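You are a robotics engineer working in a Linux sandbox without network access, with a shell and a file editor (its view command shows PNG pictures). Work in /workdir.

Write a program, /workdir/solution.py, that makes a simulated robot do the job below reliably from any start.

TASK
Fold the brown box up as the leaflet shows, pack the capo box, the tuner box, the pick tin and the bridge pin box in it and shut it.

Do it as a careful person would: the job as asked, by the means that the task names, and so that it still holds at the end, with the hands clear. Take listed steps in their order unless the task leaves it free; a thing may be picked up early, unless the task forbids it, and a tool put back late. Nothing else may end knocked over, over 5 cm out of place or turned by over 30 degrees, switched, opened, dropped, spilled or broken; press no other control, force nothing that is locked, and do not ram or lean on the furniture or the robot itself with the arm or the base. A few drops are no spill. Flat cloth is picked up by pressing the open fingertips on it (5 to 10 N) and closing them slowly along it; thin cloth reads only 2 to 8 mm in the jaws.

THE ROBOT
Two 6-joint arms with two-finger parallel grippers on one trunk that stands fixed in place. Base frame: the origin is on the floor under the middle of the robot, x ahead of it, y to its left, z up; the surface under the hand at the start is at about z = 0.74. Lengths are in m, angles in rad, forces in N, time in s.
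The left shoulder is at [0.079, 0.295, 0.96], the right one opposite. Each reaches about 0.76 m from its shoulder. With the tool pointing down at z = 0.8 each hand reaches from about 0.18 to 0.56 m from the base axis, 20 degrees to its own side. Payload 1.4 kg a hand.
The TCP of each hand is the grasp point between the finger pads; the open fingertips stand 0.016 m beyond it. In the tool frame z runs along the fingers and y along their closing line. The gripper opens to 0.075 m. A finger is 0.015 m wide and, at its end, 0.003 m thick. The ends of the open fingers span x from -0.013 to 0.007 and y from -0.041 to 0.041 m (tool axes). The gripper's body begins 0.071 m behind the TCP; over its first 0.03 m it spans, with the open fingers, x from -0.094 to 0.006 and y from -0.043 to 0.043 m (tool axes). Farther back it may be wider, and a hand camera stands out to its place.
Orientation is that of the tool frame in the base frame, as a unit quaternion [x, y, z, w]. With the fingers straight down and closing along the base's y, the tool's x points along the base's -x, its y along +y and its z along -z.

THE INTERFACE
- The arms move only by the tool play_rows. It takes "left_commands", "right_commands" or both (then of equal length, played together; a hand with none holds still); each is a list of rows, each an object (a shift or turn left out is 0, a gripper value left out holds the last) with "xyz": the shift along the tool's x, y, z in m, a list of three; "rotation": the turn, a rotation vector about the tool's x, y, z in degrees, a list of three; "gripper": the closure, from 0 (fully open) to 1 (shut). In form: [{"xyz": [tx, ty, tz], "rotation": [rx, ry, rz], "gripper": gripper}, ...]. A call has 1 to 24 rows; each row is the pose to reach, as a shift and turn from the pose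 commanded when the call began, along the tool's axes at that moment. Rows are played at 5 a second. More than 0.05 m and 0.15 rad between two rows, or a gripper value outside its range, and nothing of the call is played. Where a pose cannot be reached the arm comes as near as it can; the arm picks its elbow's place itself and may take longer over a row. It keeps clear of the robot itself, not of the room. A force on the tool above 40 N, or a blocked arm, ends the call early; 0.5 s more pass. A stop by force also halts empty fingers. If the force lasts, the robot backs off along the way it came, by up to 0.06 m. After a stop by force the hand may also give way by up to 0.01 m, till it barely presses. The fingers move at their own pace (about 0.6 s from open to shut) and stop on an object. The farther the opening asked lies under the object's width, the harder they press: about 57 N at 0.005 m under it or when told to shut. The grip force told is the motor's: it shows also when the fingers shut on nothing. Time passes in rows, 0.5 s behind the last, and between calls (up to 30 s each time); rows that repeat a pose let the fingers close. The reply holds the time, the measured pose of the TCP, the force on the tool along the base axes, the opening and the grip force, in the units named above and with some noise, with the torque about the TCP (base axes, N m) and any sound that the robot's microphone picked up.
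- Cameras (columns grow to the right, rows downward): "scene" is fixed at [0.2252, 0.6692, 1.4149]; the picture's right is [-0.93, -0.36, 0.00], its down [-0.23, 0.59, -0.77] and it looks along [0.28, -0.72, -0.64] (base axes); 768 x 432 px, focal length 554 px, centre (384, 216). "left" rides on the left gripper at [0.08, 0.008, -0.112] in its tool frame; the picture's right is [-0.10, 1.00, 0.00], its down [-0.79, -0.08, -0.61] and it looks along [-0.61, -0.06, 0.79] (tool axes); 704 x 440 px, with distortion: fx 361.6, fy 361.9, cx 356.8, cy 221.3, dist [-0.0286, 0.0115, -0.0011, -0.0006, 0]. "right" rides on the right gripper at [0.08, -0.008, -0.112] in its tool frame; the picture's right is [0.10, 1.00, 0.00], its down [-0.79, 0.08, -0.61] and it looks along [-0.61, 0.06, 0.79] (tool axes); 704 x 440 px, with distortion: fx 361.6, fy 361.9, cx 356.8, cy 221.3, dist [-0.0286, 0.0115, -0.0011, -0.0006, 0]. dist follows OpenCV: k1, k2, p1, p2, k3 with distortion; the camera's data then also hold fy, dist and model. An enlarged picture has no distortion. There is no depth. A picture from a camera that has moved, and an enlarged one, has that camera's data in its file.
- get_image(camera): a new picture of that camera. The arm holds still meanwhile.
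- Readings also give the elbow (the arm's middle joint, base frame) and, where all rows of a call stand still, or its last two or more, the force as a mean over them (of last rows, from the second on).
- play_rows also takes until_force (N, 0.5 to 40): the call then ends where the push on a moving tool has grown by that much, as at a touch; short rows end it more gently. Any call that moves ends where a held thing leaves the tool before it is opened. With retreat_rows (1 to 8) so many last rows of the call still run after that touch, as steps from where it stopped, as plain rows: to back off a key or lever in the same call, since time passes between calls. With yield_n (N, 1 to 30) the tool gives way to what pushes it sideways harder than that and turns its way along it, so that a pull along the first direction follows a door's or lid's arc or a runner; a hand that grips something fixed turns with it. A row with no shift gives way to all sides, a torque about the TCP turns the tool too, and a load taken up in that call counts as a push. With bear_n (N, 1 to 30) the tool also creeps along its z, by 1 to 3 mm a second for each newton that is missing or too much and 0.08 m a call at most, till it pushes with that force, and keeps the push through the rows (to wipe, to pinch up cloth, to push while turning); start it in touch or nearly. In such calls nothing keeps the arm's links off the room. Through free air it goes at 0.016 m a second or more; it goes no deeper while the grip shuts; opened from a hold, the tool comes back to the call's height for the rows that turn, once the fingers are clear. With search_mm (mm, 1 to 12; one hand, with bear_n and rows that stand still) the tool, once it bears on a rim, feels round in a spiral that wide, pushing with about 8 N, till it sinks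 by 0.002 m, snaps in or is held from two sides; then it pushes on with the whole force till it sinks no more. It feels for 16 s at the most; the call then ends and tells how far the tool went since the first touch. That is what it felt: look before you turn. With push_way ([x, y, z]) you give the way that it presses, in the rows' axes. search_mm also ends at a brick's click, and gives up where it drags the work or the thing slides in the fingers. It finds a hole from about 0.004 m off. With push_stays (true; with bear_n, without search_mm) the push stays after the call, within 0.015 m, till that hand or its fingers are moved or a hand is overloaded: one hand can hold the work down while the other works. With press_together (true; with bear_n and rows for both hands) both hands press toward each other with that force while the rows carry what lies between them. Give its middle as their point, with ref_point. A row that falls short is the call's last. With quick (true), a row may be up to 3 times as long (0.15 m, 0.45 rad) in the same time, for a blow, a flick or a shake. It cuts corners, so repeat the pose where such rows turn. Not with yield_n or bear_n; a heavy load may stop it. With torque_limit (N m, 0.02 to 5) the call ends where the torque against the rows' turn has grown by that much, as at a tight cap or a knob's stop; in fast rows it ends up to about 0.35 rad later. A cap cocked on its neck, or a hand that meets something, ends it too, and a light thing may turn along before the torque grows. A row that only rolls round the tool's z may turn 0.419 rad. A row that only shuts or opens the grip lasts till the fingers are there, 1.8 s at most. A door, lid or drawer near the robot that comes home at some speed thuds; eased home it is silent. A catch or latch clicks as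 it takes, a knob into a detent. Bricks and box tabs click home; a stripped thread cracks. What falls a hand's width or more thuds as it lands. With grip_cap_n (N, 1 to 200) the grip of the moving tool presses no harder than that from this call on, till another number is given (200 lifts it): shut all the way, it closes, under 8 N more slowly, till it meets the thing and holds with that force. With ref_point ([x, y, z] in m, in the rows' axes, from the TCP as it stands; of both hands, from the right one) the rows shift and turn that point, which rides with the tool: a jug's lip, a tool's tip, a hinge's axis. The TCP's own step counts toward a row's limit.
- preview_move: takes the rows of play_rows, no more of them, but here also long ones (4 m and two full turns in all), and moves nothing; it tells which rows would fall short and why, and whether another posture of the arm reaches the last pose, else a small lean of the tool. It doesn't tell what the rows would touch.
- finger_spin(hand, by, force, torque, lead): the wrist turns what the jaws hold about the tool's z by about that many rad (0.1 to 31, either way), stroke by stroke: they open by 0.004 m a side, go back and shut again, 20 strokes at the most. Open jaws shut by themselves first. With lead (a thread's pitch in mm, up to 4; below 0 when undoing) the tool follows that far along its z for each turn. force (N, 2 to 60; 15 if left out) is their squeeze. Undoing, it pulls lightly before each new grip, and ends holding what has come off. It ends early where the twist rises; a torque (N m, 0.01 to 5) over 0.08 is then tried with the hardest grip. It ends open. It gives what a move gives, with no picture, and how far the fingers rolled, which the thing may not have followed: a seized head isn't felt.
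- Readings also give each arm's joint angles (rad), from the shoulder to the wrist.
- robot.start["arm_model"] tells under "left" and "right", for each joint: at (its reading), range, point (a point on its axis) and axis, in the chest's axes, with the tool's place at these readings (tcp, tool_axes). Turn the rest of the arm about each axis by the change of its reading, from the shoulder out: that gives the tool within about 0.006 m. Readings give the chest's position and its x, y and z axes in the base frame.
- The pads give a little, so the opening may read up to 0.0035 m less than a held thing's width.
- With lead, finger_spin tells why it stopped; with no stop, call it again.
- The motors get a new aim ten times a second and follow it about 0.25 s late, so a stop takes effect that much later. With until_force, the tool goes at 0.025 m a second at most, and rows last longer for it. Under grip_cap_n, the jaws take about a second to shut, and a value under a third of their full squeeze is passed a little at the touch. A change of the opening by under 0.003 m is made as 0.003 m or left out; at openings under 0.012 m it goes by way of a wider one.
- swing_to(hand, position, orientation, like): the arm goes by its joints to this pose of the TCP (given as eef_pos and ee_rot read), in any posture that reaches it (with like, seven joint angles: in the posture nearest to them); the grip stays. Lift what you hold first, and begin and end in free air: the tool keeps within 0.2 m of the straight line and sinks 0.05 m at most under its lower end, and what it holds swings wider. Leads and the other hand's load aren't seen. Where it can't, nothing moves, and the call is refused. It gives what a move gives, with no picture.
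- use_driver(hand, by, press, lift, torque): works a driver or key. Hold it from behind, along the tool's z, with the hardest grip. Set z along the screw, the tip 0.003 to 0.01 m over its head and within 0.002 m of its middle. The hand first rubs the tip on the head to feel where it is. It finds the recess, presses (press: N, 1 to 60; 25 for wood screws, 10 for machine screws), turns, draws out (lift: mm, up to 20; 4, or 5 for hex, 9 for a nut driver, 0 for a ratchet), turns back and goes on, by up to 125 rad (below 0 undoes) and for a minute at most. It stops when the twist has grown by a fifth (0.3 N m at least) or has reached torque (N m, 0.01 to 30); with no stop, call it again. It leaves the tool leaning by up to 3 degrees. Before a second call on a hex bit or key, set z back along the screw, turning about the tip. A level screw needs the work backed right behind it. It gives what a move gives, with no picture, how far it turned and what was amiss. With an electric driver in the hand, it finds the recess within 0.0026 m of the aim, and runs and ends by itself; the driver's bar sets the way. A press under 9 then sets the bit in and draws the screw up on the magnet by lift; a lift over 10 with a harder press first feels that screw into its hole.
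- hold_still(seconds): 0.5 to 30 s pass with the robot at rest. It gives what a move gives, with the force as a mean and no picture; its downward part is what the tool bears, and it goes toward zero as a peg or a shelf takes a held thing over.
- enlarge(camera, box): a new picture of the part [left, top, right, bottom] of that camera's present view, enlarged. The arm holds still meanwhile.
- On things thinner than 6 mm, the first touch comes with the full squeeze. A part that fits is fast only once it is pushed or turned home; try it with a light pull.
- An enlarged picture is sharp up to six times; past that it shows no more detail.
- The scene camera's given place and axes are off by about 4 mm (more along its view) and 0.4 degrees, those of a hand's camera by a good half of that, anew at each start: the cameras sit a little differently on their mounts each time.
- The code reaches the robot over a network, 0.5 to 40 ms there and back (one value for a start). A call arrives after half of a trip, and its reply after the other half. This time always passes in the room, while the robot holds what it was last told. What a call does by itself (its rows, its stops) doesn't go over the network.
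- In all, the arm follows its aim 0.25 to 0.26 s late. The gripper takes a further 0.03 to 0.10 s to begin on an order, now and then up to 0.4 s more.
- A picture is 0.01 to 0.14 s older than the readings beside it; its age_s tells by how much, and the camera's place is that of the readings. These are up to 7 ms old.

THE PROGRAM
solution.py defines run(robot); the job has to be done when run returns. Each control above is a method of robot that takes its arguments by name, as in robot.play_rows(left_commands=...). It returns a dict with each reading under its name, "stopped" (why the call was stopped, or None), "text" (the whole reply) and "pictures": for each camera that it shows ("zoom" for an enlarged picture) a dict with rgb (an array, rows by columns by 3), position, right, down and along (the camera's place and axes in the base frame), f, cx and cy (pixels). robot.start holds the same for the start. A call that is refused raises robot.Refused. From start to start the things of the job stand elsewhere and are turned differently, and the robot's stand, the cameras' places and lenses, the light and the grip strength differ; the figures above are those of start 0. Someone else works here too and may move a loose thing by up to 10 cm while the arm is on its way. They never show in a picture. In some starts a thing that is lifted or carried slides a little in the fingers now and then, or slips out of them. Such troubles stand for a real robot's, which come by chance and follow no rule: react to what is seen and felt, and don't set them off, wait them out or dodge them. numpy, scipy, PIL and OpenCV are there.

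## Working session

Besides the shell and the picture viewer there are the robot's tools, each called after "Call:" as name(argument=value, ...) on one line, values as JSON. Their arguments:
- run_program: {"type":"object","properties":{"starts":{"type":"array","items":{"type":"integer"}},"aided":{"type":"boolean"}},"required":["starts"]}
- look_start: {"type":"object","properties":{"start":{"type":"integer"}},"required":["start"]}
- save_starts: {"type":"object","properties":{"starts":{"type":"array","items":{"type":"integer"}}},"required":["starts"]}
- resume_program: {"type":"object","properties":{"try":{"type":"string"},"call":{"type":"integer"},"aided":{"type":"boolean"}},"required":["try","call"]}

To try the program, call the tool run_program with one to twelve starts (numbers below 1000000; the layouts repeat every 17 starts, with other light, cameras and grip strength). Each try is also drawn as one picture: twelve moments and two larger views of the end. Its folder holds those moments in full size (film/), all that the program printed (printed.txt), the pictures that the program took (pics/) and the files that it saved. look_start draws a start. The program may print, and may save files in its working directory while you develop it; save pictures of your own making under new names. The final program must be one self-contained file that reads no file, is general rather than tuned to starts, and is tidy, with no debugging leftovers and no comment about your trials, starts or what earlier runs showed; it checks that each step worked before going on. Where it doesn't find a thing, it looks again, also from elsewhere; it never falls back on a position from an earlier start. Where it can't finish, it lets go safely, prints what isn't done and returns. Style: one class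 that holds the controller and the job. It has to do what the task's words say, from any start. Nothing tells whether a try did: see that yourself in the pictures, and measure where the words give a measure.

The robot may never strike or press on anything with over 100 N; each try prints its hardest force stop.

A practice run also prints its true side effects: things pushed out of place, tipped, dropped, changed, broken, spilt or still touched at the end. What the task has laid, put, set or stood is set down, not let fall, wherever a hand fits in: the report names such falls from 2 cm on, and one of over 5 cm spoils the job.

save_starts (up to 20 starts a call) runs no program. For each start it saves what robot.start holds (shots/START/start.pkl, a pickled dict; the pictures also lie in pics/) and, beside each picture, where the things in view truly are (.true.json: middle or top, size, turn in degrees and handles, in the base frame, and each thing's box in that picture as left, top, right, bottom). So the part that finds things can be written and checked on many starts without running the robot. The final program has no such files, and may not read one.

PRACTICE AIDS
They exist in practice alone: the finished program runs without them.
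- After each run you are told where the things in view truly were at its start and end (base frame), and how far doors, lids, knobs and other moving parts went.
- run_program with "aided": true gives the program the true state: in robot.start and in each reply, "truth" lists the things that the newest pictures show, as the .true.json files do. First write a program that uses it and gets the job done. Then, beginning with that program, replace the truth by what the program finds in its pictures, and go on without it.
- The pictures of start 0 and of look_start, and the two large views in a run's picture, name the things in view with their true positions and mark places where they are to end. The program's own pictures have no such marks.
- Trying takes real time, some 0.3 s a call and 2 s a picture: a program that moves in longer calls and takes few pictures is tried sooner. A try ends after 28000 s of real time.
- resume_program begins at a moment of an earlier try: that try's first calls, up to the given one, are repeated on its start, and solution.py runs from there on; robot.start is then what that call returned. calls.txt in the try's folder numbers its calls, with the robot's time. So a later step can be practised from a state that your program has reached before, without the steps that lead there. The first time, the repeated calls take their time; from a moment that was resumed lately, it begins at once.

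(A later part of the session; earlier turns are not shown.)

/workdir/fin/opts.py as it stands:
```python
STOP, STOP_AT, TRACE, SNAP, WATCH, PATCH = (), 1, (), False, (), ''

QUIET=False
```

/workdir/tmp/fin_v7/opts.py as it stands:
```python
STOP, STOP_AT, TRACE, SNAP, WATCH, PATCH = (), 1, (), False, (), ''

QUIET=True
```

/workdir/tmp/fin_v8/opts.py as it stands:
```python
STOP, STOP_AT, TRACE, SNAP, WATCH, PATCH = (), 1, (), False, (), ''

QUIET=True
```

```bash
cd /workdir; sed -n 680,958p fin/3class.py
```

```text
    def find(self, name):
        """Searches for a thing, first where it was last seen; gives the hand that is over it."""
        def hints():
            if name in self.things:
                yield self.things[name][0][:2, 3]
            for view in (*self.views, None):
                misfit, place, _ = find_thing(view or self.view(0), name)
                if misfit < 6:
                    yield place[:2, 3]
            yield from ((x, s * y) for x, y in ((0.4, 0.2), (0.4, 0.33), (0.58, 0.22), (0.25, 0.08)) for s in HAND)
        for spot in hints():
            for side in (-12, 6):
                s = 1 if carry(inv(self.box), (*spot, TABLE))[1] > 0 else -1
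                view = self.survey(s, *spot, side)
                misfit, place, size = find_thing(view, name, self.again())
                if misfit < (3.5 if self.again() and side > 0 else 1.8) and np.linalg.norm(place[:2, 3] - spot) < 0.06:
                    self.things[name] = place, size
                    self.views.append(view)
                    return s
                if misfit > 12:
                    break
                spot = place[:2, 3]
        raise RuntimeError(f"the {name} is not to be found")

    def slots(self, s, name):
        """The freest places in the box for a thing, and what speaks against each."""
        size, own, slots = self.things[name][1], THINGS[name][3], []
        for row, side, flip in [(row, side, flip) for row in ROWS for side in (s, -s) for flip in (90, -90)]:
            slot = self.box @ pose(np.array([row, side * (68 - size[0] / 2), 2 * HALF]) / 1000, rot("z", flip))
            shared = self.shared_ground(name, slot, size)
            slots.append((shared, moved(slot, z=18 * (shared > 300)), 0.15 * (row != own) + 0.1 * (side != s)))
        return [(slot, cost) for shared, slot, cost in slots if shared < 150 + min(slot[0] for slot in slots)]

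    def shared_ground(self, name, place, size):
        """How much (mm2) of a thing's ground at this place other things cover too."""
        return sum(cv2.intersectConvexConvex(*(hull(block(*thing)[:, :2] * 1000) for thing in ((place, size), other)))[0]
                   for key, other in self.things.items() if key != name)

    def edges(self):
        return np.vstack([carry(frame, edge[::2]) for frame, (edge, _) in zip(panel_frames(self.box, self.folds), RIMS)])

    def card_between(self, t, gap):
        """Whether jaws at this pose would close on an edge of the box."""
        x, y, z = 1000 * carry(inv(t), self.edges()).T
        return np.any((abs(y) < gap / 2 + 4) & (z < 15) & (x < 9) & (x > np.interp(-z, -FINGER[:, 0], FINGER[:, 1]) - 3))

    def in_the_way(self, s, t, gap):
        """How deep (mm) an arm with its tool at this pose would reach into the edges of the box's panels."""
        points, (ends, radii) = self.edges()[:, None], shell(s, joints_for(s, t)[0], gap)
        start, way = ends[:, 0], ends[:, 1] - ends[:, 0]
        share = np.clip(((points - start) * way).sum(2) / (way * way).sum(1), 0, 1)
        return max(0, 1000 * (radii - np.linalg.norm(points - start - share[..., None] * way, axis=2)).max() - 2)

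    def crowding(self, s, name, t, gap):
        """What speaks against a hand at this pose by a thing: the box, and whatever else stands round the thing."""
        (place, size), points = self.things[name], carry(t, hand_points(gap))
        points = points[(points[:, 2] < TABLE + 0.075) & (abs(carry(inv(place), points)[:, :2]) > np.add(size[:2], 8) / 2000).any(1)]
        return 0.003 * cluttered(self.views, points).sum() + 0.025 * self.in_the_way(s, t, gap + 15)

    def plan(self, s, name):
        """The best way to take a thing and set it in, if there is one: the tool's pose on the thing, the width held, the thing's place to be."""
        (place, size), plans, slots = self.things[name], [], self.slots(s, name)
        tilts = range(0, 21 if place[2, 2] > 0.9 else 41, 5)
        for quarter, tilt in [(quarter, tilt) for quarter in range(4) for tilt in tilts if size[1 - quarter % 2] < 64]:
            width = size[1 - quarter % 2]
            hold = at((0, 0, size[2] / 2 + tilt / 18), rot("z", 90 * quarter) @ lean(0, tilt), (0.0005, 0, 0.009))
            take = place @ hold
            reach = ease(s, take, moved(take, z=40), drawn_back(take, 70))
            if reach > 0 and not self.card_between(take, width + 14):
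                cost = self.crowding(s, name, take, width + 14) + 0.08 * (quarter % 2) + tilt / 1000
                for slot, against_it in slots:
                    margin = min(reach, ease(s, slot @ hold, moved(slot @ hold, z=60)))
                    if margin > 0 and (quarter % 2 == 0 or self.local(s, slot)[0, 3] < 0):  # a crosswise hand has no room next to the lid
                        plans.append((margin - cost - against_it - 0.004 * self.in_the_way(s, slot @ hold, width + 5), hold, width, slot))
        for merit, hold, width, slot in sorted(plans, key=lambda plan: -plan[0]):
            take, put = self.local(s, place @ hold), self.local(s, slot @ hold)
            if merit > -0.12 * self.tries.count(self.tries[-1]) and self.reaches(s, [drawn_back(take, 70), take, *self.route(s, take, put), put]):
                return hold, width, slot

    def route(self, s, take, put):
        """Poses that lift a thing, carry it low round the box's corner, turn it beside the box and bring it over its place."""
        spin = (joints_for(s, self.placed(s, put))[0] - joints_for(s, self.placed(s, take))[0]) @ (-1, 0, 0, 0, 0, 1)
        angle = rotvec(put[:3, :3] @ take[:3, :3].T)[2]
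        angle += 2 * np.pi * np.round((spin - angle) / (2 * np.pi))
        if take[1, 3] < 0.1 and abs(angle) < 2:
            return [moved(take, z=58), moved(put, z=58)]
        lift = moved(take, z=58 if take[1, 3] < 0.1 else 30)
        corner, beside = moved(lift, v=max(0, 165 - 1000 * take[1, 3]))[:3, 3], np.array([-0.015, 0.175, put[2, 3] + 0.03])
        low = [pose(corner + min(1, share) * (beside - corner), turn((0, 0, max(0, share - 0.5) * angle)) @ take[:3, :3]) for share in np.linspace(0, 1.5, 7)]
        return [lift, *low, moved(low[-1], z=28), moved(put, z=58)]

    def draw_near(self, s, name):
        """Slides a thing toward the room beside the box: with the fingertips behind it where they fit, else pressing on its top."""
        (place, size), options = self.things[name], []
        corners = 1000 * block(self.local(s, place), size)
        middle = corners.mean(0) * (1, 1, 0)
        if abs(middle[0]) < 70 and middle[1] < 87:
            raise RuntimeError(f"the {name} cannot be taken as it lies in the box")
        way = (np.array([0, 185, 0]) - middle) * (middle[1] > 130, 1, 0)
        far, way = np.clip(np.linalg.norm(way), 30, 80), way / np.linalg.norm(way)
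        for behind, z, force in ((20 - ((corners - middle) @ way).min(), 7, 0), (8, size[2], 5)):
            start, end = middle - behind * way + (0, 0, z), middle + (far - max(behind - 20, 8)) * way + (0, 0, z)
            shoulder = 1000 * self.local(s, pose((0.06, 0.3 * s, 0)))[:2, 3] - start[:2]
            u, v = shoulder / np.linalg.norm(shoulder) * np.interp(np.linalg.norm(shoulder), (400, 680), (5, 48))
            front = -u - np.interp(carry(self.placed(s, pose(start / 1000)), (0, 0, 0))[0], (BODY, BODY + 0.09), (28, 0))
            for spin in range(-90, 121, 30):
                path = [at(spot, lean(v, front, spin)) for spot in (start + (0, 0, 60), *np.linspace(start, end, 7), end + (0, 0, 60))]
                poses = [self.placed(s, t) for t in path]
                if carry(poses[1], hand_points(0)[-30:])[:, 2].min() > TABLE + 0.03:
                    options.append((max(self.crowding(s, name, t, 0) for t in poses) + 0.03 * force - ease(s, *poses) - spin / 2000, force, path))
        for _, force, path in sorted(options, key=lambda option: option[0]):
            if self.reaches(s, path):
                self.travel(s, to(path[0], gap=0))
                self.move(s, [moved(path[1], z=18)])
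                self.settle(s)
                self.move(s, [to(path[1], (0, 0, -force)), to(), path[-2], to(), to(moved(path[-2], *-4 * way), SLACK), path[-1]], step=10)
                self.things[name] = pose(self.box[:3, :3] @ (far * way * (1, s, 0) / 1000)) @ place, size
                return
        raise RuntimeError(f"the {name} is out of reach")

    def pack(self, name):
        """Takes a thing, carries it low to the box, sets it down on the floor and looks that it lies there."""
        s = self.find(name)
        if self.packed(name):
            return
        plan = self.plan(s, name)
        if not plan:
            return self.draw_near(s, name)
        (hold, width, slot), before = plan, self.things[name][0]
        self.travel(s, drawn_back(self.local(s, before @ hold), 70))
        misfit, place, size = find_thing(self.view(s), name, before[2, 2] < 0.9)
        clear = misfit < (2.5 if before[2, 2] > 0.9 else 3.5)
        if clear:
            self.things[name] = place @ pose(r=rot("z", 180 * (place[:3, 0] @ before[:3, 0] < 0))), size
        (place, size), wary = self.things[name], self.tries.count(self.tries[-1]) % 2
        if wary and not clear or max(abs(place_of(inv(before) @ place)) / (0.018, 0.018, 15)) > 1:
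            raise RuntimeError(f"the {name} is not where it was")
        take, put = self.local(s, place @ hold), self.local(s, slot @ hold)
        self.move(s, [to(drawn_back(take, 28), gap=width + 14)], step=20)
        self.settle(s)
        if wary and matches(self.view(s), name, [place], size)[0] < 0.55:
            raise RuntimeError(f"the {name} is not between the fingers")
        self.move(s, [take], step=10, rest=1)
        self.grip(s, name, width, force=25)
        self.lifted = {s: take}
        lift, *route = self.route(s, take, put)
        self.move(s, [lift])
        self.holds(s, name, width)
        self.move(s, route, step=22, swing=0.12)
        self.settle(s)
        self.lifted = {s: put}
        self.holds(s, name, width)
        slides = np.outer(np.arange(-36, 37, 2), np.cross(self.tool(s)[:3, 1], (0, 0, 1)))  # how it may have slid in the jaws
        shares = matches(self.view(s), name, [moved(self.tool(s) @ inv(hold), *slide) for slide in slides], size)
        if shares.max() > 0.65:
            put = self.lifted[s] = self.local(s, moved(slot, *-slides[shares.argmax()]) @ hold)
            self.move(s, [moved(put, z=58)])
        self.move(s, [moved(put, z=10), to(put, (0, 0, -1.5))], step=10, rest=1)
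        self.lifted = {}
        self.move(s, [to(push=SLACK), to(gap=width + 6), to(), to(), drawn_back(put, 25), moved(drawn_back(put, 25), z=70)], step=12)
        self.things[name] = slot, size
        self.inspect(s)

    def inspect(self, s):
        """Looks into the box; what is neither seen there nor covered is not packed."""
        self.travel(s, to(at((0, 30, 135), lean(0, 8, 90)), gap=OPEN))
        view = self.view(s)
        for name in [name for name in self.things if self.packed(name)]:
            misfit, place, size = find_thing(view, name, True)
            if misfit < 8:
                self.things[name] = place, size
            elif self.shared_ground(name, *self.things[name]) < 300:
                del self.things[name]

    def packed(self, name):
        """Whether a thing lies in the box, clear of tuck, wings and lid; what juts out at the back, the back wall will push in."""
        if name not in self.things:
            return False
        corners = 1000 * carry(inv(self.box), block(*self.things[name]))
        return bool(np.all((corners > (-55, -80, -9)) & (corners < (64 + 8 * self.tries.count(f"packing the {name}"), 80, 42))))

    # -------------------------------------------------------------------------------------- the job
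    def tray_steps(self):
        """Steps in their order: name, whether it is seen to be done, the creases that it works, and the way to do it."""
        fold, s = self.fold, self.nearer_hand()
        flat = max(fold("side", 1), fold("side", -1)) < 9
        first = s if flat else max(HAND, key=lambda hand: fold("side", hand))
        rolled, ears = self.clicks > 0 or fold("front") > 75 and fold("top") + fold("inner") > 115, "side fear bear"
        yield "drawing the blank out", not flat or self.under_body() < 0, "", self.slide_blank, self.under_body() + 10
        for hand in (first, -first):
            name = f"the {HAND[hand]} side"  # a wall that went far enough has bent its ears back
            firm = abs(fold("fear", hand)) + abs(fold("bear", hand)) > 36 or self.tries.count(name) > 1
            yield name, rolled or firm and fold("side", hand) > 68, ears, self.fold_side, hand
        yield "placing the box", rolled or self.placed_well("placing the box"), "side", self.shift, s
        for hand in (-first, first):
            yield f"the {HAND[hand]} ears", rolled or min(fold("fear", hand), fold("bear", hand), fold("side", hand) - 12) > 68, ears, self.fold_ears, hand
        yield "creasing the ends", rolled or (fold("top") + fold("inner") > 45 and fold("front") > 13), "side back front top inner", self.crease_ends, s
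        yield "the front wall", rolled, "front top inner", self.roll_front, -s
        yield "the tabs", self.clicks > 0, "front top inner", self.latch, -s

    def lid_steps(self):
        fold, s = self.fold, self.nearer_hand()
        yield "placing the tray", self.placed_well("placing the tray"), "", self.shift, s
        yield "the lid", fold("back") > 30 and fold("lid") > 28, "back lid", self.raise_lid, -s
        for hand in HAND:
            name = f"the {HAND[hand]} wing"
            yield name, fold("wing", hand) > 84 or self.runs.count(name) > 2, "back lid wing", self.fold_wing, hand
        yield "the tuck", fold("tuck") > 32 or self.runs.count("the tuck") > 1, "back lid tuck", self.fold_tuck, -s
        yield "squaring the front wall", "squaring the front wall" in self.tries[-1:], "", self.square_front, s

    def packing_steps(self):
        yield "placing the open box", self.things or self.placed_well("placing the open box"), "", self.shift, self.nearer_hand()
        for name in sorted(THINGS, key=lambda thing: self.tries.count(f"packing the {thing}") // 3):
            yield f"packing the {name}", self.packed(name), "back lid", self.pack, name

    def shutting_steps(self):
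        back, lid, s = self.fold("back"), self.fold("lid"), self.nearer_hand()
        down, failures, anew = back > 80 and back + lid > 166, self.tries.count("shutting the lid"), self.tries.count("the tuck anew")
        yield "placing the full box", down or self.placed_well("placing the full box", 30), "", self.shift, s
        yield "the tuck anew", down or anew >= (failures if self.fold("tuck") < 30 else failures // 3), "back lid", self.fold_tuck, -s
        yield "the front wall anew", down or self.tries.count("the front wall anew") >= anew, "", self.square_front, s
        yield "shutting the lid", down, "back lid wing tuck", self.shut, -s
        yield "pressing the lid home", back + lid > 175, "back lid", self.press_lid, s

    def nearer_hand(self):
        return 1 if self.box[1, 3] > 0 else -1

    def placed_well(self, name, gain=12):
        """Whether another place would be little better; the more so if the box has just been placed."""
        return self.station()[1] < (120 if name in self.tries[-1:] else 40 if name in self.tries else gain)

    def again(self):
        """Whether the present step has been tried before."""
        return self.tries[-1] in self.tries[:-1]

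    def attempt(self, name, step, *arguments):
        """Runs a step; on trouble both hands let go."""
        try:
            step(*arguments)
            self.runs.append(name)
            return True
        except RuntimeError as trouble:
            print(f"Trouble with {name}: {trouble}")
            self.let_go()
            return False

    def insist(self, name, step):
        if not any(self.attempt(name, step) for _ in range(3)):
            raise RuntimeError(f"{name} failed again and again")

    def work(self):
        """Goes through the stages; within each it always does the first step that is not seen to be done."""
        self.insist("looking at the box", self.look)
        while self.stages:
            todo = [step for step in getattr(self, self.stages[0])() if not step[1]]
            if not todo:
                self.stages.pop(0)
                continue
            name, _, creases, step, argument = todo[0]
            if self.tries.count(name) > 7:
                raise RuntimeError(f"{name} failed again and again")
            if self.tries.count(name) % 4 > 1 and step in (self.crease_ends, self.roll_front, self.raise_lid, self.fold_tuck, self.shut):
                argument = -argument  # the hands swap their parts
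            self.tries.append(name)
            self.worked = creases.split()
            self.attempt(name, step, argument)
            self.insist("looking at the box", self.look)

    def run(self):
        try:
            self.insist("the calibration", self.calibrate)
            self.work()
            print("The box is folded, packed and shut.")
        except RuntimeError as trouble:
            print(f"Gave up: {trouble}. Not done:", ", ".join(step[0] for stage in self.stages for step in getattr(self, stage)() if not step[1]))


def run(robot):
    BoxPacker(robot).run()
```

```bash
cd /workdir; cp -r fin tmp/fin_v9; cat fin/9dev.py; sed -i 's/QUIET=False/QUIET=True/' fin/opts.py; sh tools/build.sh 9dev; cat tools/lastin.py
```

```text
# ================================================================================ development wrapper
import glob, pickle, time as _time, traceback
QUIET, STATE = False, None
exec(open("/workdir/fin/opts.py").read())
NAMES = {"left side": ("side", 1), "right side": ("side", -1), "left front ear": ("fear", 1), "right front ear": ("fear", -1),
         "left back ear": ("bear", 1), "right back ear": ("bear", -1), "front wall": ("front", 0), "wall top": ("top", 0),
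         "inner wall": ("inner", 0), "back wall": ("back", 0), "lid": ("lid", 0), "left lid wing": ("wing", 1), "right lid wing": ("wing", -1),
         "lid flap": ("tuck", 0)}


LOG, _print = open("log.txt", "w"), print


def print(*a, **k):
    _print(*a, **k, file=LOG, flush=True)
    if not QUIET or str(a[0]).startswith(("Trouble", "Gave", "The box", "end", "TRIES", "stop", "no state")): _print(*a, **k)


def short(c):
    return {1: "L", -1: "R", 0: ""}[c[1]] + c[0]


_matches = matches


def matches(view, name, places, size):
    shares = _matches(view, name, places, size)
    if len(places) > 1: print("   slid", name, "share %.2f" % shares.max(), 2 * shares.argmax() - 36)
    else: print("   under", name, "%.2f" % shares[0])
    return shares


_fitted, SHARES = fitted, []


def fitted(*a):
    r = _fitted(*a)
    SHARES.append("%d/%d" % (r[2][0].sum(), r[2][1].sum()))
    return r


class Dev(BoxPacker):
    calls, trace, truths, troubles = 0, False, {}, ()

    def call(self, control, **arguments):
        self.calls += 1
        reply = super().call(control, **arguments)
        for line in reply["text"].split("\n"):
            if "heard" in line or "short by" in line and control != "preview_move": print("   >> call %d t=%.1f" % (self.calls, reply["time"]), line[:150])
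        if reply["stopped"]: print("   >> call %d t=%.1f stopped:" % (self.calls, reply["time"]), reply["stopped"][:110])
        return reply

    def truth(self):
        out = {}
        for t in self.last.get("truth") or []:
            n = t["name"]
            if n == "brown box": out["box"] = np.array([*t["centre"], (t["yaw"] + 90 + 90) % 180 - 90, t["tilt"]])
            elif n.startswith("brown box") and "now" in t: out[NAMES.get(n[10:], (n[10:], 0))] = t["now"]
            elif n in THINGS: out[n] = np.array([*t["centre"], t["yaw"], t["tilt"]])
            if n == "brown box lid": lid = t
        if ("lid", 0) in out and ("back", 0) not in out and "box" in out:
            b = np.arange(-5, 95, 0.5)
            u, z = 1000 * carry(inv(lying(*out["box"][[0, 1, 3]])), lid["centre"])[::2]
            out["back", 0] = b[np.argmin(abs(69 + 1.4j + 45 * np.exp(1j * np.radians(b)) + 63 * np.exp(1j * np.radians(b + lid["now"])) - u - 1j * z))]
        return out

    def state(self, label=""):
        T = self.truth()
        b = T.get("box")
        print(label, "c%d t=%.0f" % (self.calls, self.last["time"]), "" if b is None else "box %.0f %.0f z%.0f yaw %.0f tilt %.0f" % (*(1000 * b[:3]), *b[3:]),
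              " ".join("%s=%.0f" % (short(c), T[c]) for c in T if isinstance(c, tuple) and abs(T[c]) > 1.5 and (not WATCH or c[0] in WATCH)))

    def tell(self, s):
        t = self.local(s, self.tool(s))
        return "%s tip %s err %s gap %.1f" % (HAND[s][0], (carry(t, TIP) * 1000).round(0), ((carry(t, TIP) - carry(self.here(s), TIP)) * 1000).round(0), self.opening(s))

    def move(self, s, mine, others=(), **options):
        super().move(s, mine, others, **options)
        if self.trace:
            line = traceback.extract_stack()[-2]
            self.state("  %s:%d" % (line.name, line.lineno))
            print("        ", self.tell(1), "|", self.tell(-1))
            if SNAP and line.name != "travel": self.zoom()

    def grip(self, s, what=None, *a, **k):
        if what == "inner wall":
            for t in self.last.get("truth") or []:
                if t["name"] == "brown box inner wall":
                    self.state("   arch: inner wall in the jaws %s" % (1000 * carry(inv(self.tool(s)), t["centre"]) * (1, s, 1)).round(0))
        super().grip(s, what, *a, **k)

    def zoom(self, w=300):
        c = self.scene
        d = carry(self.box, (0.02, 0, 0.03)) - c["position"]; z = d @ c["along"]
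        x, y = c["cx"] + c["f"] * (d @ c["right"]) / z, c["cy"] + c["f"] * (d @ c["down"]) / z
        x, y = np.clip(x, w / 2, 768 - w / 2), np.clip(y, w * .28, 432 - w * .28)
        self.calls += 1
        self.robot.enlarge(camera="scene", box=[int(x - w / 2), int(y - w * .28), int(x + w / 2), int(y + w * .28)])

    def calibrate(self):
        t0 = _time.process_time()
        super().calibrate()
        print("calibrated t=%.0f cpu %.1f" % (self.last["time"], _time.process_time() - t0), "box", (place_of(self.box) * (1000, 1000, 1)).round(1))
        for s in HAND:
            e = self.errors[s]
            print("  ", HAND[s], np.degrees(e[:6]).round(1), (1000 * e[6:9]).round(1), np.degrees(e[9:12]).round(2), (1000 * e[12:]).round(1))

    def look(self):
        keep = {k: v for k, v in vars(self).items() if k not in ("robot", "views", "last", "trace")}
        keep["last"] = {k: v for k, v in self.last.items() if k != "pictures"}
        pickle.dump(keep, open("state_%d_%.2f.pkl" % (self.calls, self.last["time"]), "wb"))
        resume, t0 = self.calls, _time.process_time()
        SHARES.clear()
        try: super().look()
        except RuntimeError:
            print("   look failed", *SHARES); raise
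        T = self.truth()
        text = " ".join("%s=%.0f%s" % (short(c), self.folds[c], "(%.0f)" % T[c] if c in T and abs(T[c] - self.folds[c]) > 3 else "")
                        for c in CREASES if abs(self.folds[c]) > 3 or abs(T.get(c, 0)) > 3)
        p = place_of(self.box) * (1000, 1000, 1)
        off = "" if "box" not in T else " off %.0f %.0f %.0f" % tuple(p - T["box"][[0, 1, 3]] * (1000, 1000, 1))
        text = " ".join("%s=%.0f%s" % (short(c), self.folds[c], "(%.0f)" % T[c] if c in T and abs(T[c] - self.folds[c]) > 2 else "")
                        for c in CREASES if (c[0] in self.worked and max(abs(self.folds[c]), abs(T.get(c, 0))) > 3) or abs(T.get(c, self.folds[c]) - self.folds[c]) > 10)
        print("  look[%d] t=%.0f box %.0f %.0f %.0f%s %s" % (resume, self.last["time"], *p, off, text), *SHARES)

    def find(self, name):
        s = super().find(name)
        T, p = self.truth().get(name), self.things[name]
        print("   found", HAND[s], (place_of(p[0]) * (1000, 1000, 1)).round(0), p[1], "true", None if T is None else (T * (1000, 1000, 1000, 1, 1)).round(0))
        return s

    def plan(self, s, name):
        c = self.calls
        result = super().plan(s, name)
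        hold, width, slot = result or (None,) * 3
        print("   previews", self.calls - c)
        if hold is not None: print("   plan", "width", width, "tool z", hold[:3, 2].round(2), "slot", (place_of(inv(self.box) @ slot) * (1000, 1000, 1)).round(0), "z %.0f" % (1000 * (slot[2, 3] - TABLE)))
        return result

    def inspect(self, s):
        super().inspect(s)
        T = self.truth()
        for name in THINGS:
            if name in self.things or name in T:
                est = (place_of(inv(self.box) @ self.things[name][0]) * (1000, 1000, 1)).round(0) if name in self.things else None
                true = None
                if name in T and "box" in T:
                    true = np.r_[1000 * carry(inv(lying(*T["box"][[0, 1, 3]])), T[name][:3]), (T[name][3] - T["box"][3]) % 180, T[name][4]].round(0)
                if self.packed(name) or (true is not None and abs(true[1]) < 90): print("   inspect", name, est, self.packed(name), "true", true)

    def attempt(self, name, step, *arguments):
        if name.startswith("looking"): return super().attempt(name, step)
        if any(name.startswith(k) and max(1, self.tries.count(name)) >= (STOP[k] if isinstance(STOP, dict) else STOP_AT) for k in STOP): raise SystemExit("stop before " + name)
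        print("== %s %s" % (name, "" if not arguments or isinstance(arguments[0], str) else "%+.0f" % arguments[0]))
        self.trace = any(name.startswith(t) for t in TRACE)
        result = super().attempt(name, step, *arguments)
        if not result: self.troubles += (name,)
        self.trace = False
        return result

    def run(self):
        if self.robot.start["time"] < 0.5:
            self.scene = {k: v for k, v in self.robot.start["pictures"]["scene"].items() if k != "rgb"}
            return super().run()
        try:
            self.work()
            print("The box is folded, packed and shut.")
        except RuntimeError as trouble:
            print("Gave up:", trouble)


def run(robot):
    np.set_printoptions(suppress=True, linewidth=200)
    if robot.start["time"] < 0.5:
        packer = Dev(robot)
    else:
        for f in sorted(glob.glob("/workdir/runs/%s/state_%s_*.pkl" % (STATE or ("*", "[0-9]*"))), reverse=True):
            if STATE:
                keep = pickle.load(open(f, "rb")); break
            if abs(float(f.split("_")[-1][:-4]) - robot.start["time"]) > 1.5: continue
            keep = pickle.load(open(f, "rb"))
            if np.allclose(keep["last"]["left_joint angles"], robot.start["left_joint angles"], atol=0.012) and np.allclose(keep["last"]["right_joint angles"], robot.start["right_joint angles"], atol=0.012):
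                print("state", f[14:]); break
        else:
            for camera in ("left", "right", "scene"): robot.get_image(camera=camera)
            robot.enlarge(camera="scene", box=[250, 0, 650, 225])
            return print("no state for", robot.start["text"][:1500])
        packer = Dev.__new__(Dev)
        vars(packer).update(keep, robot=robot, views=[])
        packer.last = {**keep["last"], **robot.start}
        vars(packer).pop("trace", None)
        vars(packer).setdefault("runs", [])
        if isinstance(packer.tries, dict): packer.tries, packer.lifted = [k for k, v in packer.tries.items() for _ in range(v)], {}
        if "seen" not in keep:
            older = [g for g in glob.glob(f.rsplit("/", 1)[0] + "/state_*") if int(g.split("_")[-2]) < int(f.split("_")[-2])]
            packer.seen = np.array(list((pickle.load(open(max(older, key=lambda g: int(g.split("_")[-2])), "rb")) if older else keep)["folds"].values()))
        if "stages" not in keep: packer.stages, packer.worked = ["tray_steps", "lid_steps", "packing_steps", "shutting_steps"], {c[0] for c in packer.worked}
    try:
        exec(PATCH, {**globals(), "packer": packer, "robot": robot})
        packer.run()
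    except SystemExit as e:
        print(e)
    packer.state("end")
    print("TRIES", {k: packer.tries.count(k) for k in packer.tries if packer.tries.count(k) > 1}, "troubles", packer.troubles)
    LOG.close()
import sys, re
for f in sys.argv[1:]:
    last={}; sl=[]
    for l in open(f):
        m=re.match(r"\s+inspect (\w+)[\w ]* (\[.*?\]|None) (\w+) true (\[.*\]|None)",l)
        if m: last[m[1]]=re.sub(r"[.\[\]]","",re.sub(r"\s+"," ",m[4])).strip()
        m=re.match(r"\s+slid .* (-?\d+)",l)
        if m and abs(int(m[1]))>6: sl.append(l.strip())
    print(f.split('/')[-2], ' | '.join(k[:3]+' '+v for k,v in last.items()), sl or '')
```

Call:
run_program(starts=[136,120,121,122,123,124,125,126,127,128,129,130], aided=true)

```text
start 136: the program ran to its end; ended at 773 s after 492 calls; force stops 0; side effects: none; picture: runs/157_start136/film.png
truly, at the start (base frame, m): brown box middle [0.412, 0.05, 0.741], turned -84.0 degrees; capo box middle [0.492, 0.26, 0.749], turned -39.0 degrees; brown box inside top [0.414, 0.05, 0.743], turned -84.0 degrees; tuner box middle [0.325, -0.184, 0.749], turned -121.0 degrees; pick tin middle [0.646, 0.278, 0.748], turned -124.0 degrees; bridge pin box middle [0.654, -0.116, 0.748], turned 15.0 degrees; power lead middle [0.352, -0.488, 0.743]; patch lead middle [0.352, -0.4, 0.743]; power plug middle [0.46, -0.509, 0.746], turned -90.0 degrees; power plug middle [0.46, -0.467, 0.746], turned -90.0 degrees; patch plug middle [0.47, -0.421, 0.747], turned -90.0 degrees; patch plug middle [0.47, -0.379, 0.747], turned -90.0 degrees; power lead middle [0.352, -0.312, 0.743]; power plug middle [0.46, -0.333, 0.746], turned -90.0 degrees; care case middle [0.387, 0.567, 0.756], turned -90.0 degrees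; power plug middle [0.46, -0.291, 0.746], turned -90.0 degrees
truly, at the end (base frame, m): brown box middle [0.395, 0.03, 0.741], turned -89.0 degrees; brown box inside top [0.397, 0.03, 0.743], turned -89.0 degrees; brown box left lid wing middle [0.399, 0.113, 0.769], turned to 88.5 degrees (shut 90.0, open 0.0); brown box left side middle [0.394, 0.117, 0.764], turned to 89.6 degrees (shut 90.0, open 0.0); brown box right lid wing middle [0.401, -0.052, 0.769], turned to 89.1 degrees (shut 90.0, open 0.0); brown box right side middle [0.396, -0.056, 0.764], turned to 89.7 degrees (shut 90.0, open 0.0); brown box left front ear middle [0.329, 0.088, 0.764], turned to 89.6 degrees (shut 90.0, open 0.0); brown box right front ear middle [0.33, -0.029, 0.764], turned to 89.6 degrees (shut 90.0, open 0.0); brown box wall top middle [0.329, 0.03, 0.787], turned to 84.3 degrees (shut 90.0, open 0.0); brown box lid middle [0.402, 0.03, 0.785], turned to 93.7 degrees (shut 90.0, open 0.0); brown box lid flap middle [0.337, 0.03, 0.766], turned to 85.9 degrees (shut 90.0, open 0.0); brown box inner wall middle [0.333, 0.03, 0.765], turned to 94.8 degrees (shut 90.0, open 0.0); brown box front wall middle [0.326, 0.029, 0.764], turned to 89.4 degrees (shut 90.0, open 0.0); brown box back wall middle [0.465, 0.031, 0.764], turned to 87.2 degrees (shut 90.0, open 0.0); power lead middle [0.352, -0.312, 0.743]; power plug middle [0.46, -0.291, 0.746], turned -90.0 degrees
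truly, parts that move: brown box left front ear turns from 90 (shut) to 0 (open) degrees: -0 at the start, -76.7 to 161 on the way, 89.6 at the end; brown box left side turns from 90 (shut) to 0 (open) degrees: 0 at the start, 0 to 160.3 on the way, 89.6 at the end; brown box right front ear turns from 90 (shut) to 0 (open) degrees: -0 at the start, -77.5 to 164.2 on the way, 89.6 at the end; brown box front wall turns from 90 (shut) to 0 (open) degrees: -0 at the start, -4.4 to 90.7 on the way, 89.4 at the end; brown box wall top turns from 90 (shut) to 0 (open) degrees: -0 at the start, -1.1 to 86 on the way, 84.3 at the end; brown box right side turns from 90 (shut) to 0 (open) degrees: 0 at the start, 0 to 160.6 on the way, 89.7 at the end; brown box inner wall turns from 90 (shut) to 0 (open) degrees: 0 at the start, -1.4 to 133 on the way, 94.8 at the end; brown box left back ear turns from 90 (shut) to 0 (open) degrees: 0 at the start, -76.7 to 167.9 on the way, 89.4 at the end
Trouble with packing the capo box: the capo box is not between the fingers
The box is folded, packed and shut.
end c492 t=773 box 395 30 z741 yaw 1 tilt 0 Lwing=88 Lside=90 Rwing=89 Rside=90 Lfear=90 Rfear=90 top=84 lid=94 Lbear=89 Rbear=89 tuck=86 back=88
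TRIES {'packing the capo box': 2, 'packing the pick tin': 2, 'packing the bridge pin box': 3} troubles ('packing the capo box',)

start 120: the program ran to its end; ended at 701 s after 441 calls; force stops 0; side effects: none; picture: runs/157_start120/film.png
truly, at the start (base frame, m): brown box middle [0.463, 0.014, 0.741], turned -99.0 degrees; capo box middle [0.413, 0.232, 0.749], turned -27.0 degrees; brown box inside top [0.465, 0.013, 0.743], turned -99.0 degrees; tuner box middle [0.37, -0.255, 0.749], turned 92.0 degrees; pick tin middle [0.612, 0.182, 0.748], turned -154.0 degrees; bridge pin box middle [0.57, -0.189, 0.748], turned -2.0 degrees; brown box right front ear middle [0.353, -0.08, 0.741], turned to -0.0 degrees (shut 90.0, open 0.0); brown box right side middle [0.447, -0.094, 0.741], turned to 0.0 degrees (shut 90.0, open 0.0); brown box inner wall middle [0.321, 0.035, 0.741], turned to 0.0 degrees (shut 90.0, open 0.0); brown box wall top middle [0.347, 0.031, 0.741], turned to -0.0 degrees (shut 90.0, open 0.0); brown box left front ear middle [0.386, 0.136, 0.741], turned to -0.0 degrees (shut 90.0, open 0.0); brown box front wall middle [0.372, 0.027, 0.741], turned to -0.0 degrees (shut 90.0, open 0.0); brown box left side middle [0.479, 0.122, 0.741], turned to 0.0 degrees (shut 90.0, open 0.0); brown box right back ear middle [0.537, -0.108, 0.741], turned to 0.0 degrees (shut 90.0, open 0.0); power lead middle [0.352, -0.362, 0.743]; power plug middle [0.46, -0.341, 0.746], turned -90.0 degrees
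truly, at the end (base frame, m): brown box middle [0.391, 0.004, 0.741], turned -91.0 degrees; brown box right lid wing middle [0.395, -0.079, 0.77], turned to 87.4 degrees (shut 90.0, open 0.0); brown box left lid wing middle [0.397, 0.086, 0.77], turned to 87.5 degrees (shut 90.0, open 0.0); brown box right side middle [0.39, -0.083, 0.764], turned to 89.1 degrees (shut 90.0, open 0.0); brown box left side middle [0.393, 0.091, 0.764], turned to 89.1 degrees (shut 90.0, open 0.0); brown box right front ear middle [0.325, -0.054, 0.764], turned to 89.6 degrees (shut 90.0, open 0.0); brown box left front ear middle [0.326, 0.063, 0.764], turned to 89.6 degrees (shut 90.0, open 0.0); brown box wall top middle [0.325, 0.005, 0.787], turned to 84.7 degrees (shut 90.0, open 0.0); brown box lid middle [0.399, 0.004, 0.787], turned to 92.5 degrees (shut 90.0, open 0.0); brown box lid flap middle [0.334, 0.004, 0.769], turned to 86.9 degrees (shut 90.0, open 0.0); brown box inner wall middle [0.329, 0.005, 0.765], turned to 94.4 degrees (shut 90.0, open 0.0); brown box front wall middle [0.322, 0.005, 0.764], turned to 89.4 degrees (shut 90.0, open 0.0); brown box back wall middle [0.462, 0.003, 0.764], turned to 87.1 degrees (shut 90.0, open 0.0); power lead middle [0.352, -0.362, 0.743]; fret brush middle [0.542, 0.367, 0.76], turned -6.0 degrees; patch lead middle [0.352, -0.45, 0.743]
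truly, parts that move: brown box right front ear turns from 90 (shut) to 0 (open) degrees: -0 at the start, -77.6 to 159.7 on the way, 89.6 at the end; brown box right side turns from 90 (shut) to 0 (open) degrees: 0 at the start, 0 to 160.6 on the way, 89.1 at the end; brown box inner wall turns from 90 (shut) to 0 (open) degrees: 0 at the start, -1 to 127 on the way, 94.4 at the end; brown box wall top turns from 90 (shut) to 0 (open) degrees: -0 at the start, -0.9 to 86.2 on the way, 84.7 at the end; brown box left front ear turns from 90 (shut) to 0 (open) degrees: -0 at the start, -78.5 to 163.7 on the way, 89.6 at the end; brown box front wall turns from 90 (shut) to 0 (open) degrees: -0 at the start, -4.4 to 90.7 on the way, 89.4 at the end; brown box left side turns from 90 (shut) to 0 (open) degrees: 0 at the start, 0 to 160.8 on the way, 89.1 at the end; brown box right back ear turns from 90 (shut) to 0 (open) degrees: 0 at the start, -77.6 to 169 on the way, 89.3 at the end
The box is folded, packed and shut.
end c441 t=701 box 391 4 z741 yaw -1 tilt 0 Rwing=87 Lwing=88 Rside=89 Lside=89 Rfear=90 Lfear=90 top=85 lid=92 Rbear=89 Lbear=89 back=87
TRIES {'packing the pick tin': 2} troubles ()

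start 121: the program ran to its end; ended at 690 s after 427 calls; force stops 0; side effects: none; picture: runs/157_start121/film.png
truly, at the start (base frame, m): brown box middle [0.346, 0.003, 0.741], turned -83.0 degrees; capo box middle [0.338, 0.235, 0.749], turned -43.0 degrees; brown box inside top [0.348, 0.003, 0.743], turned -83.0 degrees; tuner box middle [0.463, -0.219, 0.749], turned -173.0 degrees; pick tin middle [0.497, 0.215, 0.748], turned -40.0 degrees; bridge pin box middle [0.541, -0.212, 0.748], turned -83.0 degrees; patch plug middle [0.37, -0.521, 0.747], turned -90.0 degrees; patch plug middle [0.37, -0.479, 0.747], turned -90.0 degrees; power plug middle [0.36, -0.567, 0.746], turned -90.0 degrees; patch lead middle [0.253, -0.5, 0.743]; power plug middle [0.36, -0.609, 0.746], turned -90.0 degrees; power plug middle [0.36, -0.433, 0.746], turned -90.0 degrees; power lead middle [0.253, -0.588, 0.743]; brown box left side middle [0.333, 0.111, 0.741], turned to 0.0 degrees (shut 90.0, open 0.0); power plug middle [0.36, -0.391, 0.746], turned -90.0 degrees; power lead middle [0.253, -0.412, 0.743]
truly, at the end (base frame, m): brown box middle [0.381, 0.011, 0.741], turned -90.0 degrees; brown box left lid wing middle [0.385, 0.093, 0.771], turned to 90.4 degrees (shut 90.0, open 0.0); brown box left side middle [0.381, 0.098, 0.764], turned to 89.6 degrees (shut 90.0, open 0.0); brown box right lid wing middle [0.386, -0.071, 0.771], turned to 88.4 degrees (shut 90.0, open 0.0); brown box right side middle [0.382, -0.075, 0.764], turned to 89.0 degrees (shut 90.0, open 0.0); brown box left front ear middle [0.315, 0.069, 0.764], turned to 89.6 degrees (shut 90.0, open 0.0); brown box right front ear middle [0.316, -0.047, 0.765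], turned to 89.6 degrees (shut 90.0, open 0.0); brown box wall top middle [0.315, 0.011, 0.787], turned to 83.3 degrees (shut 90.0, open 0.0); brown box lid middle [0.389, 0.011, 0.788], turned to 91.9 degrees (shut 90.0, open 0.0); brown box lid flap middle [0.324, 0.011, 0.771], turned to 87.5 degrees (shut 90.0, open 0.0); brown box inner wall middle [0.319, 0.011, 0.765], turned to 95.8 degrees (shut 90.0, open 0.0); brown box front wall middle [0.312, 0.011, 0.764], turned to 89.4 degrees (shut 90.0, open 0.0); fret brush middle [0.442, 0.317, 0.76], turned -6.0 degrees; brown box back wall middle [0.452, 0.012, 0.764], turned to 87.1 degrees (shut 90.0, open 0.0); graphite bottle middle [0.512, 0.297, 0.769], turned -90.0 degrees; fretboard oil bottle middle [0.512, 0.357, 0.779], turned -90.0 degrees
truly, parts that move: brown box left side turns from 90 (shut) to 0 (open) degrees: 0 at the start, 0 to 160 on the way, 89.6 at the end; brown box right side turns from 90 (shut) to 0 (open) degrees: 0 at the start, 0 to 160.5 on the way, 89 at the end; brown box right front ear turns from 90 (shut) to 0 (open) degrees: -0 at the start, -77.6 to 162.3 on the way, 89.6 at the end; brown box left back ear turns from 90 (shut) to 0 (open) degrees: 0 at the start, -74.1 to 168.2 on the way, 89.3 at the end; brown box left front ear turns from 90 (shut) to 0 (open) degrees: -0 at the start, -75.3 to 158.6 on the way, 89.6 at the end; brown box right back ear turns from 90 (shut) to 0 (open) degrees: 0 at the start, -73.9 to 169.2 on the way, 89.4 at the end; brown box front wall turns from 90 (shut) to 0 (open) degrees: -0 at the start, -4.2 to 90.7 on the way, 89.4 at the end; brown box left lid wing turns from 90 (shut) to 0 (open) degrees: 0 at the start, 0 to 161.7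 on the way, 90.4 at the end
The box is folded, packed and shut.
end c427 t=690 box 381 11 z741 yaw 0 tilt 0 Lwing=90 Lside=90 Rwing=88 Rside=89 Lfear=90 Rfear=90 top=83 lid=92 Lbear=89 tuck=88 inner=96 front=89 back=87
TRIES {} troubles ()

start 122: the program ran to its end; ended at 703 s after 436 calls; force stops 0; side effects: none; picture: runs/157_start122/film.png
truly, at the start (base frame, m): brown box middle [0.424, 0.08, 0.741], turned -80.0 degrees; capo box middle [0.276, 0.27, 0.749], turned 171.0 degrees; brown box inside top [0.426, 0.08, 0.743], turned -80.0 degrees; tuner box middle [0.459, -0.15, 0.749], turned 166.0 degrees; pick tin middle [0.374, 0.27, 0.748], turned 146.0 degrees; bridge pin box middle [0.34, -0.146, 0.748], turned -74.0 degrees; brown box left front ear middle [0.313, 0.171, 0.741], turned to -0.0 degrees (shut 90.0, open 0.0); brown box right front ear middle [0.351, -0.044, 0.741], turned to -0.0 degrees (shut 90.0, open 0.0); brown box left side middle [0.405, 0.187, 0.741], turned to 0.0 degrees (shut 90.0, open 0.0); brown box inner wall middle [0.283, 0.055, 0.741], turned to 0.0 degrees (shut 90.0, open 0.0); brown box wall top middle [0.309, 0.059, 0.741], turned to -0.0 degrees (shut 90.0, open 0.0); brown box front wall middle [0.334, 0.064, 0.741], turned to -0.0 degrees (shut 90.0, open 0.0); brown box right side middle [0.443, -0.028, 0.741], turned to 0.0 degrees (shut 90.0, open 0.0); brown box left back ear middle [0.495, 0.203, 0.741], turned to 0.0 degrees (shut 90.0, open 0.0); fret brush middle [0.492, 0.417, 0.76], turned -6.0 degrees; brown box back wall middle [0.515, 0.096, 0.741], turned to -0.0 degrees (shut 90.0, open 0.0)
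truly, at the end (base frame, m): brown box middle [0.382, 0.025, 0.741], turned -92.0 degrees; brown box left lid wing middle [0.389, 0.108, 0.77], turned to 87.8 degrees (shut 90.0, open 0.0); brown box left side middle [0.385, 0.112, 0.764], turned to 89.2 degrees (shut 90.0, open 0.0); brown box right lid wing middle [0.384, -0.058, 0.77], turned to 87.4 degrees (shut 90.0, open 0.0); brown box right side middle [0.379, -0.062, 0.764], turned to 89.0 degrees (shut 90.0, open 0.0); brown box left front ear middle [0.318, 0.086, 0.764], turned to 89.6 degrees (shut 90.0, open 0.0); brown box right front ear middle [0.314, -0.031, 0.764], turned to 89.6 degrees (shut 90.0, open 0.0); brown box wall top middle [0.316, 0.027, 0.787], turned to 82.8 degrees (shut 90.0, open 0.0); brown box lid middle [0.389, 0.025, 0.787], turned to 92.2 degrees (shut 90.0, open 0.0); brown box lid flap middle [0.324, 0.027, 0.77], turned to 87.2 degrees (shut 90.0, open 0.0); brown box inner wall middle [0.32, 0.027, 0.765], turned to 96.2 degrees (shut 90.0, open 0.0); brown box front wall middle [0.313, 0.028, 0.764], turned to 89.4 degrees (shut 90.0, open 0.0); brown box back wall middle [0.452, 0.023, 0.764], turned to 87.1 degrees (shut 90.0, open 0.0); power plug middle [0.41, -0.291, 0.746], turned -90.0 degrees; power lead middle [0.302, -0.312, 0.743]; power plug middle [0.41, -0.333, 0.746], turned -90.0 degrees
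truly, parts that move: brown box left front ear turns from 90 (shut) to 0 (open) degrees: -0 at the start, -74.6 to 162 on the way, 89.6 at the end; brown box right front ear turns from 90 (shut) to 0 (open) degrees: -0 at the start, -77.7 to 163.4 on the way, 89.6 at the end; brown box left side turns from 90 (shut) to 0 (open) degrees: 0 at the start, 0 to 159.7 on the way, 89.2 at the end; brown box inner wall turns from 90 (shut) to 0 (open) degrees: 0 at the start, -1.7 to 128.4 on the way, 96.2 at the end; brown box wall top turns from 90 (shut) to 0 (open) degrees: -0 at the start, -1.4 to 84.1 on the way, 82.8 at the end; brown box front wall turns from 90 (shut) to 0 (open) degrees: -0 at the start, -3.8 to 90.7 on the way, 89.4 at the end; brown box right side turns from 90 (shut) to 0 (open) degrees: 0 at the start, 0 to 160.7 on the way, 89 at the end; brown box left back ear turns from 90 (shut) to 0 (open) degrees: 0 at the start, -74.6 to 168.2 on the way, 89.3 at the end
The box is folded, packed and shut.
end c436 t=703 box 382 25 z741 yaw -2 tilt 0 Lwing=88 Lside=89 Rwing=87 Rside=89 Lfear=90 Rfear=90 top=83 lid=92 Lbear=89 Rbear=89 tuck=87 inner=96 back=88
TRIES {} troubles ()

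start 123: the program ran to its end; ended at 720 s after 455 calls; force stops 0; side effects: none; picture: runs/157_start123/film.png
truly, at the start (base frame, m): brown box middle [0.331, 0.044, 0.741], turned -97.0 degrees; capo box middle [0.36, 0.24, 0.749], turned 56.0 degrees; brown box inside top [0.333, 0.044, 0.743], turned -97.0 degrees; tuner box middle [0.347, -0.192, 0.749], turned 51.0 degrees; pick tin middle [0.51, 0.216, 0.748], turned 73.0 degrees; bridge pin box middle [0.484, -0.191, 0.748], turned -86.0 degrees; brown box left side middle [0.345, 0.152, 0.741], turned to 0.0 degrees (shut 90.0, open 0.0); brown box left back ear middle [0.435, 0.141, 0.741], turned to 0.0 degrees (shut 90.0, open 0.0); brown box left front ear middle [0.251, 0.163, 0.741], turned to -0.0 degrees (shut 90.0, open 0.0); brown box back wall middle [0.423, 0.033, 0.741], turned to -0.0 degrees (shut 90.0, open 0.0); brown box right side middle [0.318, -0.065, 0.741], turned to 0.0 degrees (shut 90.0, open 0.0); brown box front wall middle [0.24, 0.055, 0.741], turned to -0.0 degrees (shut 90.0, open 0.0); brown box left lid wing middle [0.523, 0.12, 0.741], turned to 0.0 degrees (shut 90.0, open 0.0); brown box right front ear middle [0.225, -0.053, 0.741], turned to -0.0 degrees (shut 90.0, open 0.0); brown box right back ear middle [0.409, -0.075, 0.741], turned to 0.0 degrees (shut 90.0, open 0.0); brown box wall top middle [0.215, 0.058, 0.741], turned to -0.0 degrees (shut 90.0, open 0.0)
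truly, at the end (base frame, m): brown box middle [0.399, 0.039, 0.741], turned -89.0 degrees; brown box left lid wing middle [0.403, 0.122, 0.77], turned to 87.8 degrees (shut 90.0, open 0.0); brown box left side middle [0.398, 0.126, 0.764], turned to 89.3 degrees (shut 90.0, open 0.0); brown box right lid wing middle [0.404, -0.043, 0.77], turned to 89.8 degrees (shut 90.0, open 0.0); brown box right side middle [0.4, -0.048, 0.764], turned to 89.1 degrees (shut 90.0, open 0.0); brown box left front ear middle [0.333, 0.097, 0.764], turned to 89.6 degrees (shut 90.0, open 0.0); brown box right front ear middle [0.334, -0.02, 0.764], turned to 89.6 degrees (shut 90.0, open 0.0); brown box wall top middle [0.333, 0.038, 0.787], turned to 83.4 degrees (shut 90.0, open 0.0); brown box lid middle [0.406, 0.039, 0.787], turned to 92.5 degrees (shut 90.0, open 0.0); brown box lid flap middle [0.341, 0.039, 0.769], turned to 86.9 degrees (shut 90.0, open 0.0); brown box inner wall middle [0.337, 0.039, 0.765], turned to 95.6 degrees (shut 90.0, open 0.0); brown box front wall middle [0.33, 0.038, 0.764], turned to 89.4 degrees (shut 90.0, open 0.0); brown box back wall middle [0.469, 0.04, 0.764], turned to 87.1 degrees (shut 90.0, open 0.0); fret brush middle [0.442, 0.367, 0.76], turned -6.0 degrees; graphite bottle middle [0.512, 0.347, 0.769], turned -90.0 degrees; power plug middle [0.36, -0.341, 0.746], turned -90.0 degrees
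truly, parts that move: brown box left side turns from 90 (shut) to 0 (open) degrees: 0 at the start, 0 to 160.2 on the way, 89.3 at the end; brown box left back ear turns from 90 (shut) to 0 (open) degrees: 0 at the start, -76.2 to 166.9 on the way, 89.3 at the end; brown box left front ear turns from 90 (shut) to 0 (open) degrees: -0 at the start, -76.4 to 162 on the way, 89.6 at the end; brown box back wall turns from 90 (shut) to 0 (open) degrees: -0 at the start, -0.3 to 90.6 on the way, 87.1 at the end; brown box right side turns from 90 (shut) to 0 (open) degrees: 0 at the start, 0 to 159.9 on the way, 89.1 at the end; brown box front wall turns from 90 (shut) to 0 (open) degrees: -0 at the start, -5.8 to 90.7 on the way, 89.4 at the end; brown box left lid wing turns from 90 (shut) to 0 (open) degrees: 0 at the start, 0 to 160.4 on the way, 87.8 at the end; brown box right front ear turns from 90 (shut) to 0 (open) degrees: -0 at the start, -75.6 to 157.9 on the way, 89.6 at the end
Trouble with packing the bridge pin box: the bridge pin box is not where it was
The box is folded, packed and shut.
end c455 t=720 box 399 39 z741 yaw 1 tilt 0 Lwing=88 Lside=89 Rwing=90 Rside=89 Lfear=90 Rfear=90 top=83 lid=92 Lbear=89 tuck=87 inner=96 front=89 back=88
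TRIES {'packing the bridge pin box': 2} troubles ('packing the bridge pin box',)

start 124: the program ran to its end; ended at 689 s after 451 calls; force stops 0; side effects: none; picture: runs/157_start124/film.png
truly, at the start (base frame, m): brown box middle [0.425, 0.002, 0.741], turned -89.0 degrees; capo box middle [0.453, 0.193, 0.749], turned -90.0 degrees; brown box inside top [0.426, 0.002, 0.743], turned -89.0 degrees; tuner box middle [0.411, -0.316, 0.749], turned 5.0 degrees; bridge pin box middle [0.415, -0.203, 0.748], turned 52.0 degrees; brown box left front ear middle [0.328, 0.108, 0.741], turned to -0.0 degrees (shut 90.0, open 0.0); brown box left side middle [0.422, 0.111, 0.741], turned to 0.0 degrees (shut 90.0, open 0.0); brown box wall top middle [0.307, -0.001, 0.741], turned to -0.0 degrees (shut 90.0, open 0.0); brown box front wall middle [0.333, 0.0, 0.741], turned to -0.0 degrees (shut 90.0, open 0.0); brown box inner wall middle [0.282, -0.002, 0.741], turned to 0.0 degrees (shut 90.0, open 0.0); brown box right front ear middle [0.333, -0.11, 0.741], turned to -0.0 degrees (shut 90.0, open 0.0); brown box left back ear middle [0.513, 0.113, 0.741], turned to 0.0 degrees (shut 90.0, open 0.0); brown box right side middle [0.427, -0.107, 0.741], turned to 0.0 degrees (shut 90.0, open 0.0); brown box back wall middle [0.517, 0.004, 0.741], turned to -0.0 degrees (shut 90.0, open 0.0); fret brush middle [0.492, 0.317, 0.76], turned -6.0 degrees; brown box right back ear middle [0.519, -0.105, 0.741], turned to 0.0 degrees (shut 90.0, open 0.0)
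truly, at the end (base frame, m): brown box middle [0.383, 0.017, 0.741], turned -88.0 degrees; brown box left lid wing middle [0.385, 0.099, 0.77], turned to 89.2 degrees (shut 90.0, open 0.0); brown box left side middle [0.38, 0.104, 0.764], turned to 89.4 degrees (shut 90.0, open 0.0); brown box right lid wing middle [0.39, -0.064, 0.77], turned to 92.0 degrees (shut 90.0, open 0.0); brown box right side middle [0.385, -0.07, 0.764], turned to 89.1 degrees (shut 90.0, open 0.0); brown box left front ear middle [0.315, 0.073, 0.764], turned to 89.6 degrees (shut 90.0, open 0.0); brown box right front ear middle [0.319, -0.043, 0.764], turned to 89.6 degrees (shut 90.0, open 0.0); brown box wall top middle [0.317, 0.015, 0.787], turned to 84.3 degrees (shut 90.0, open 0.0); brown box lid middle [0.39, 0.017, 0.787], turned to 92.5 degrees (shut 90.0, open 0.0); brown box lid flap middle [0.325, 0.015, 0.769], turned to 87.0 degrees (shut 90.0, open 0.0); brown box inner wall middle [0.321, 0.015, 0.765], turned to 94.7 degrees (shut 90.0, open 0.0); brown box front wall middle [0.313, 0.015, 0.764], turned to 89.4 degrees (shut 90.0, open 0.0); brown box back wall middle [0.453, 0.019, 0.764], turned to 87.1 degrees (shut 90.0, open 0.0); fret brush middle [0.492, 0.317, 0.76], turned -6.0 degrees; graphite bottle middle [0.562, 0.297, 0.769], turned -90.0 degrees; power plug middle [0.41, -0.391, 0.746], turned -90.0 degrees
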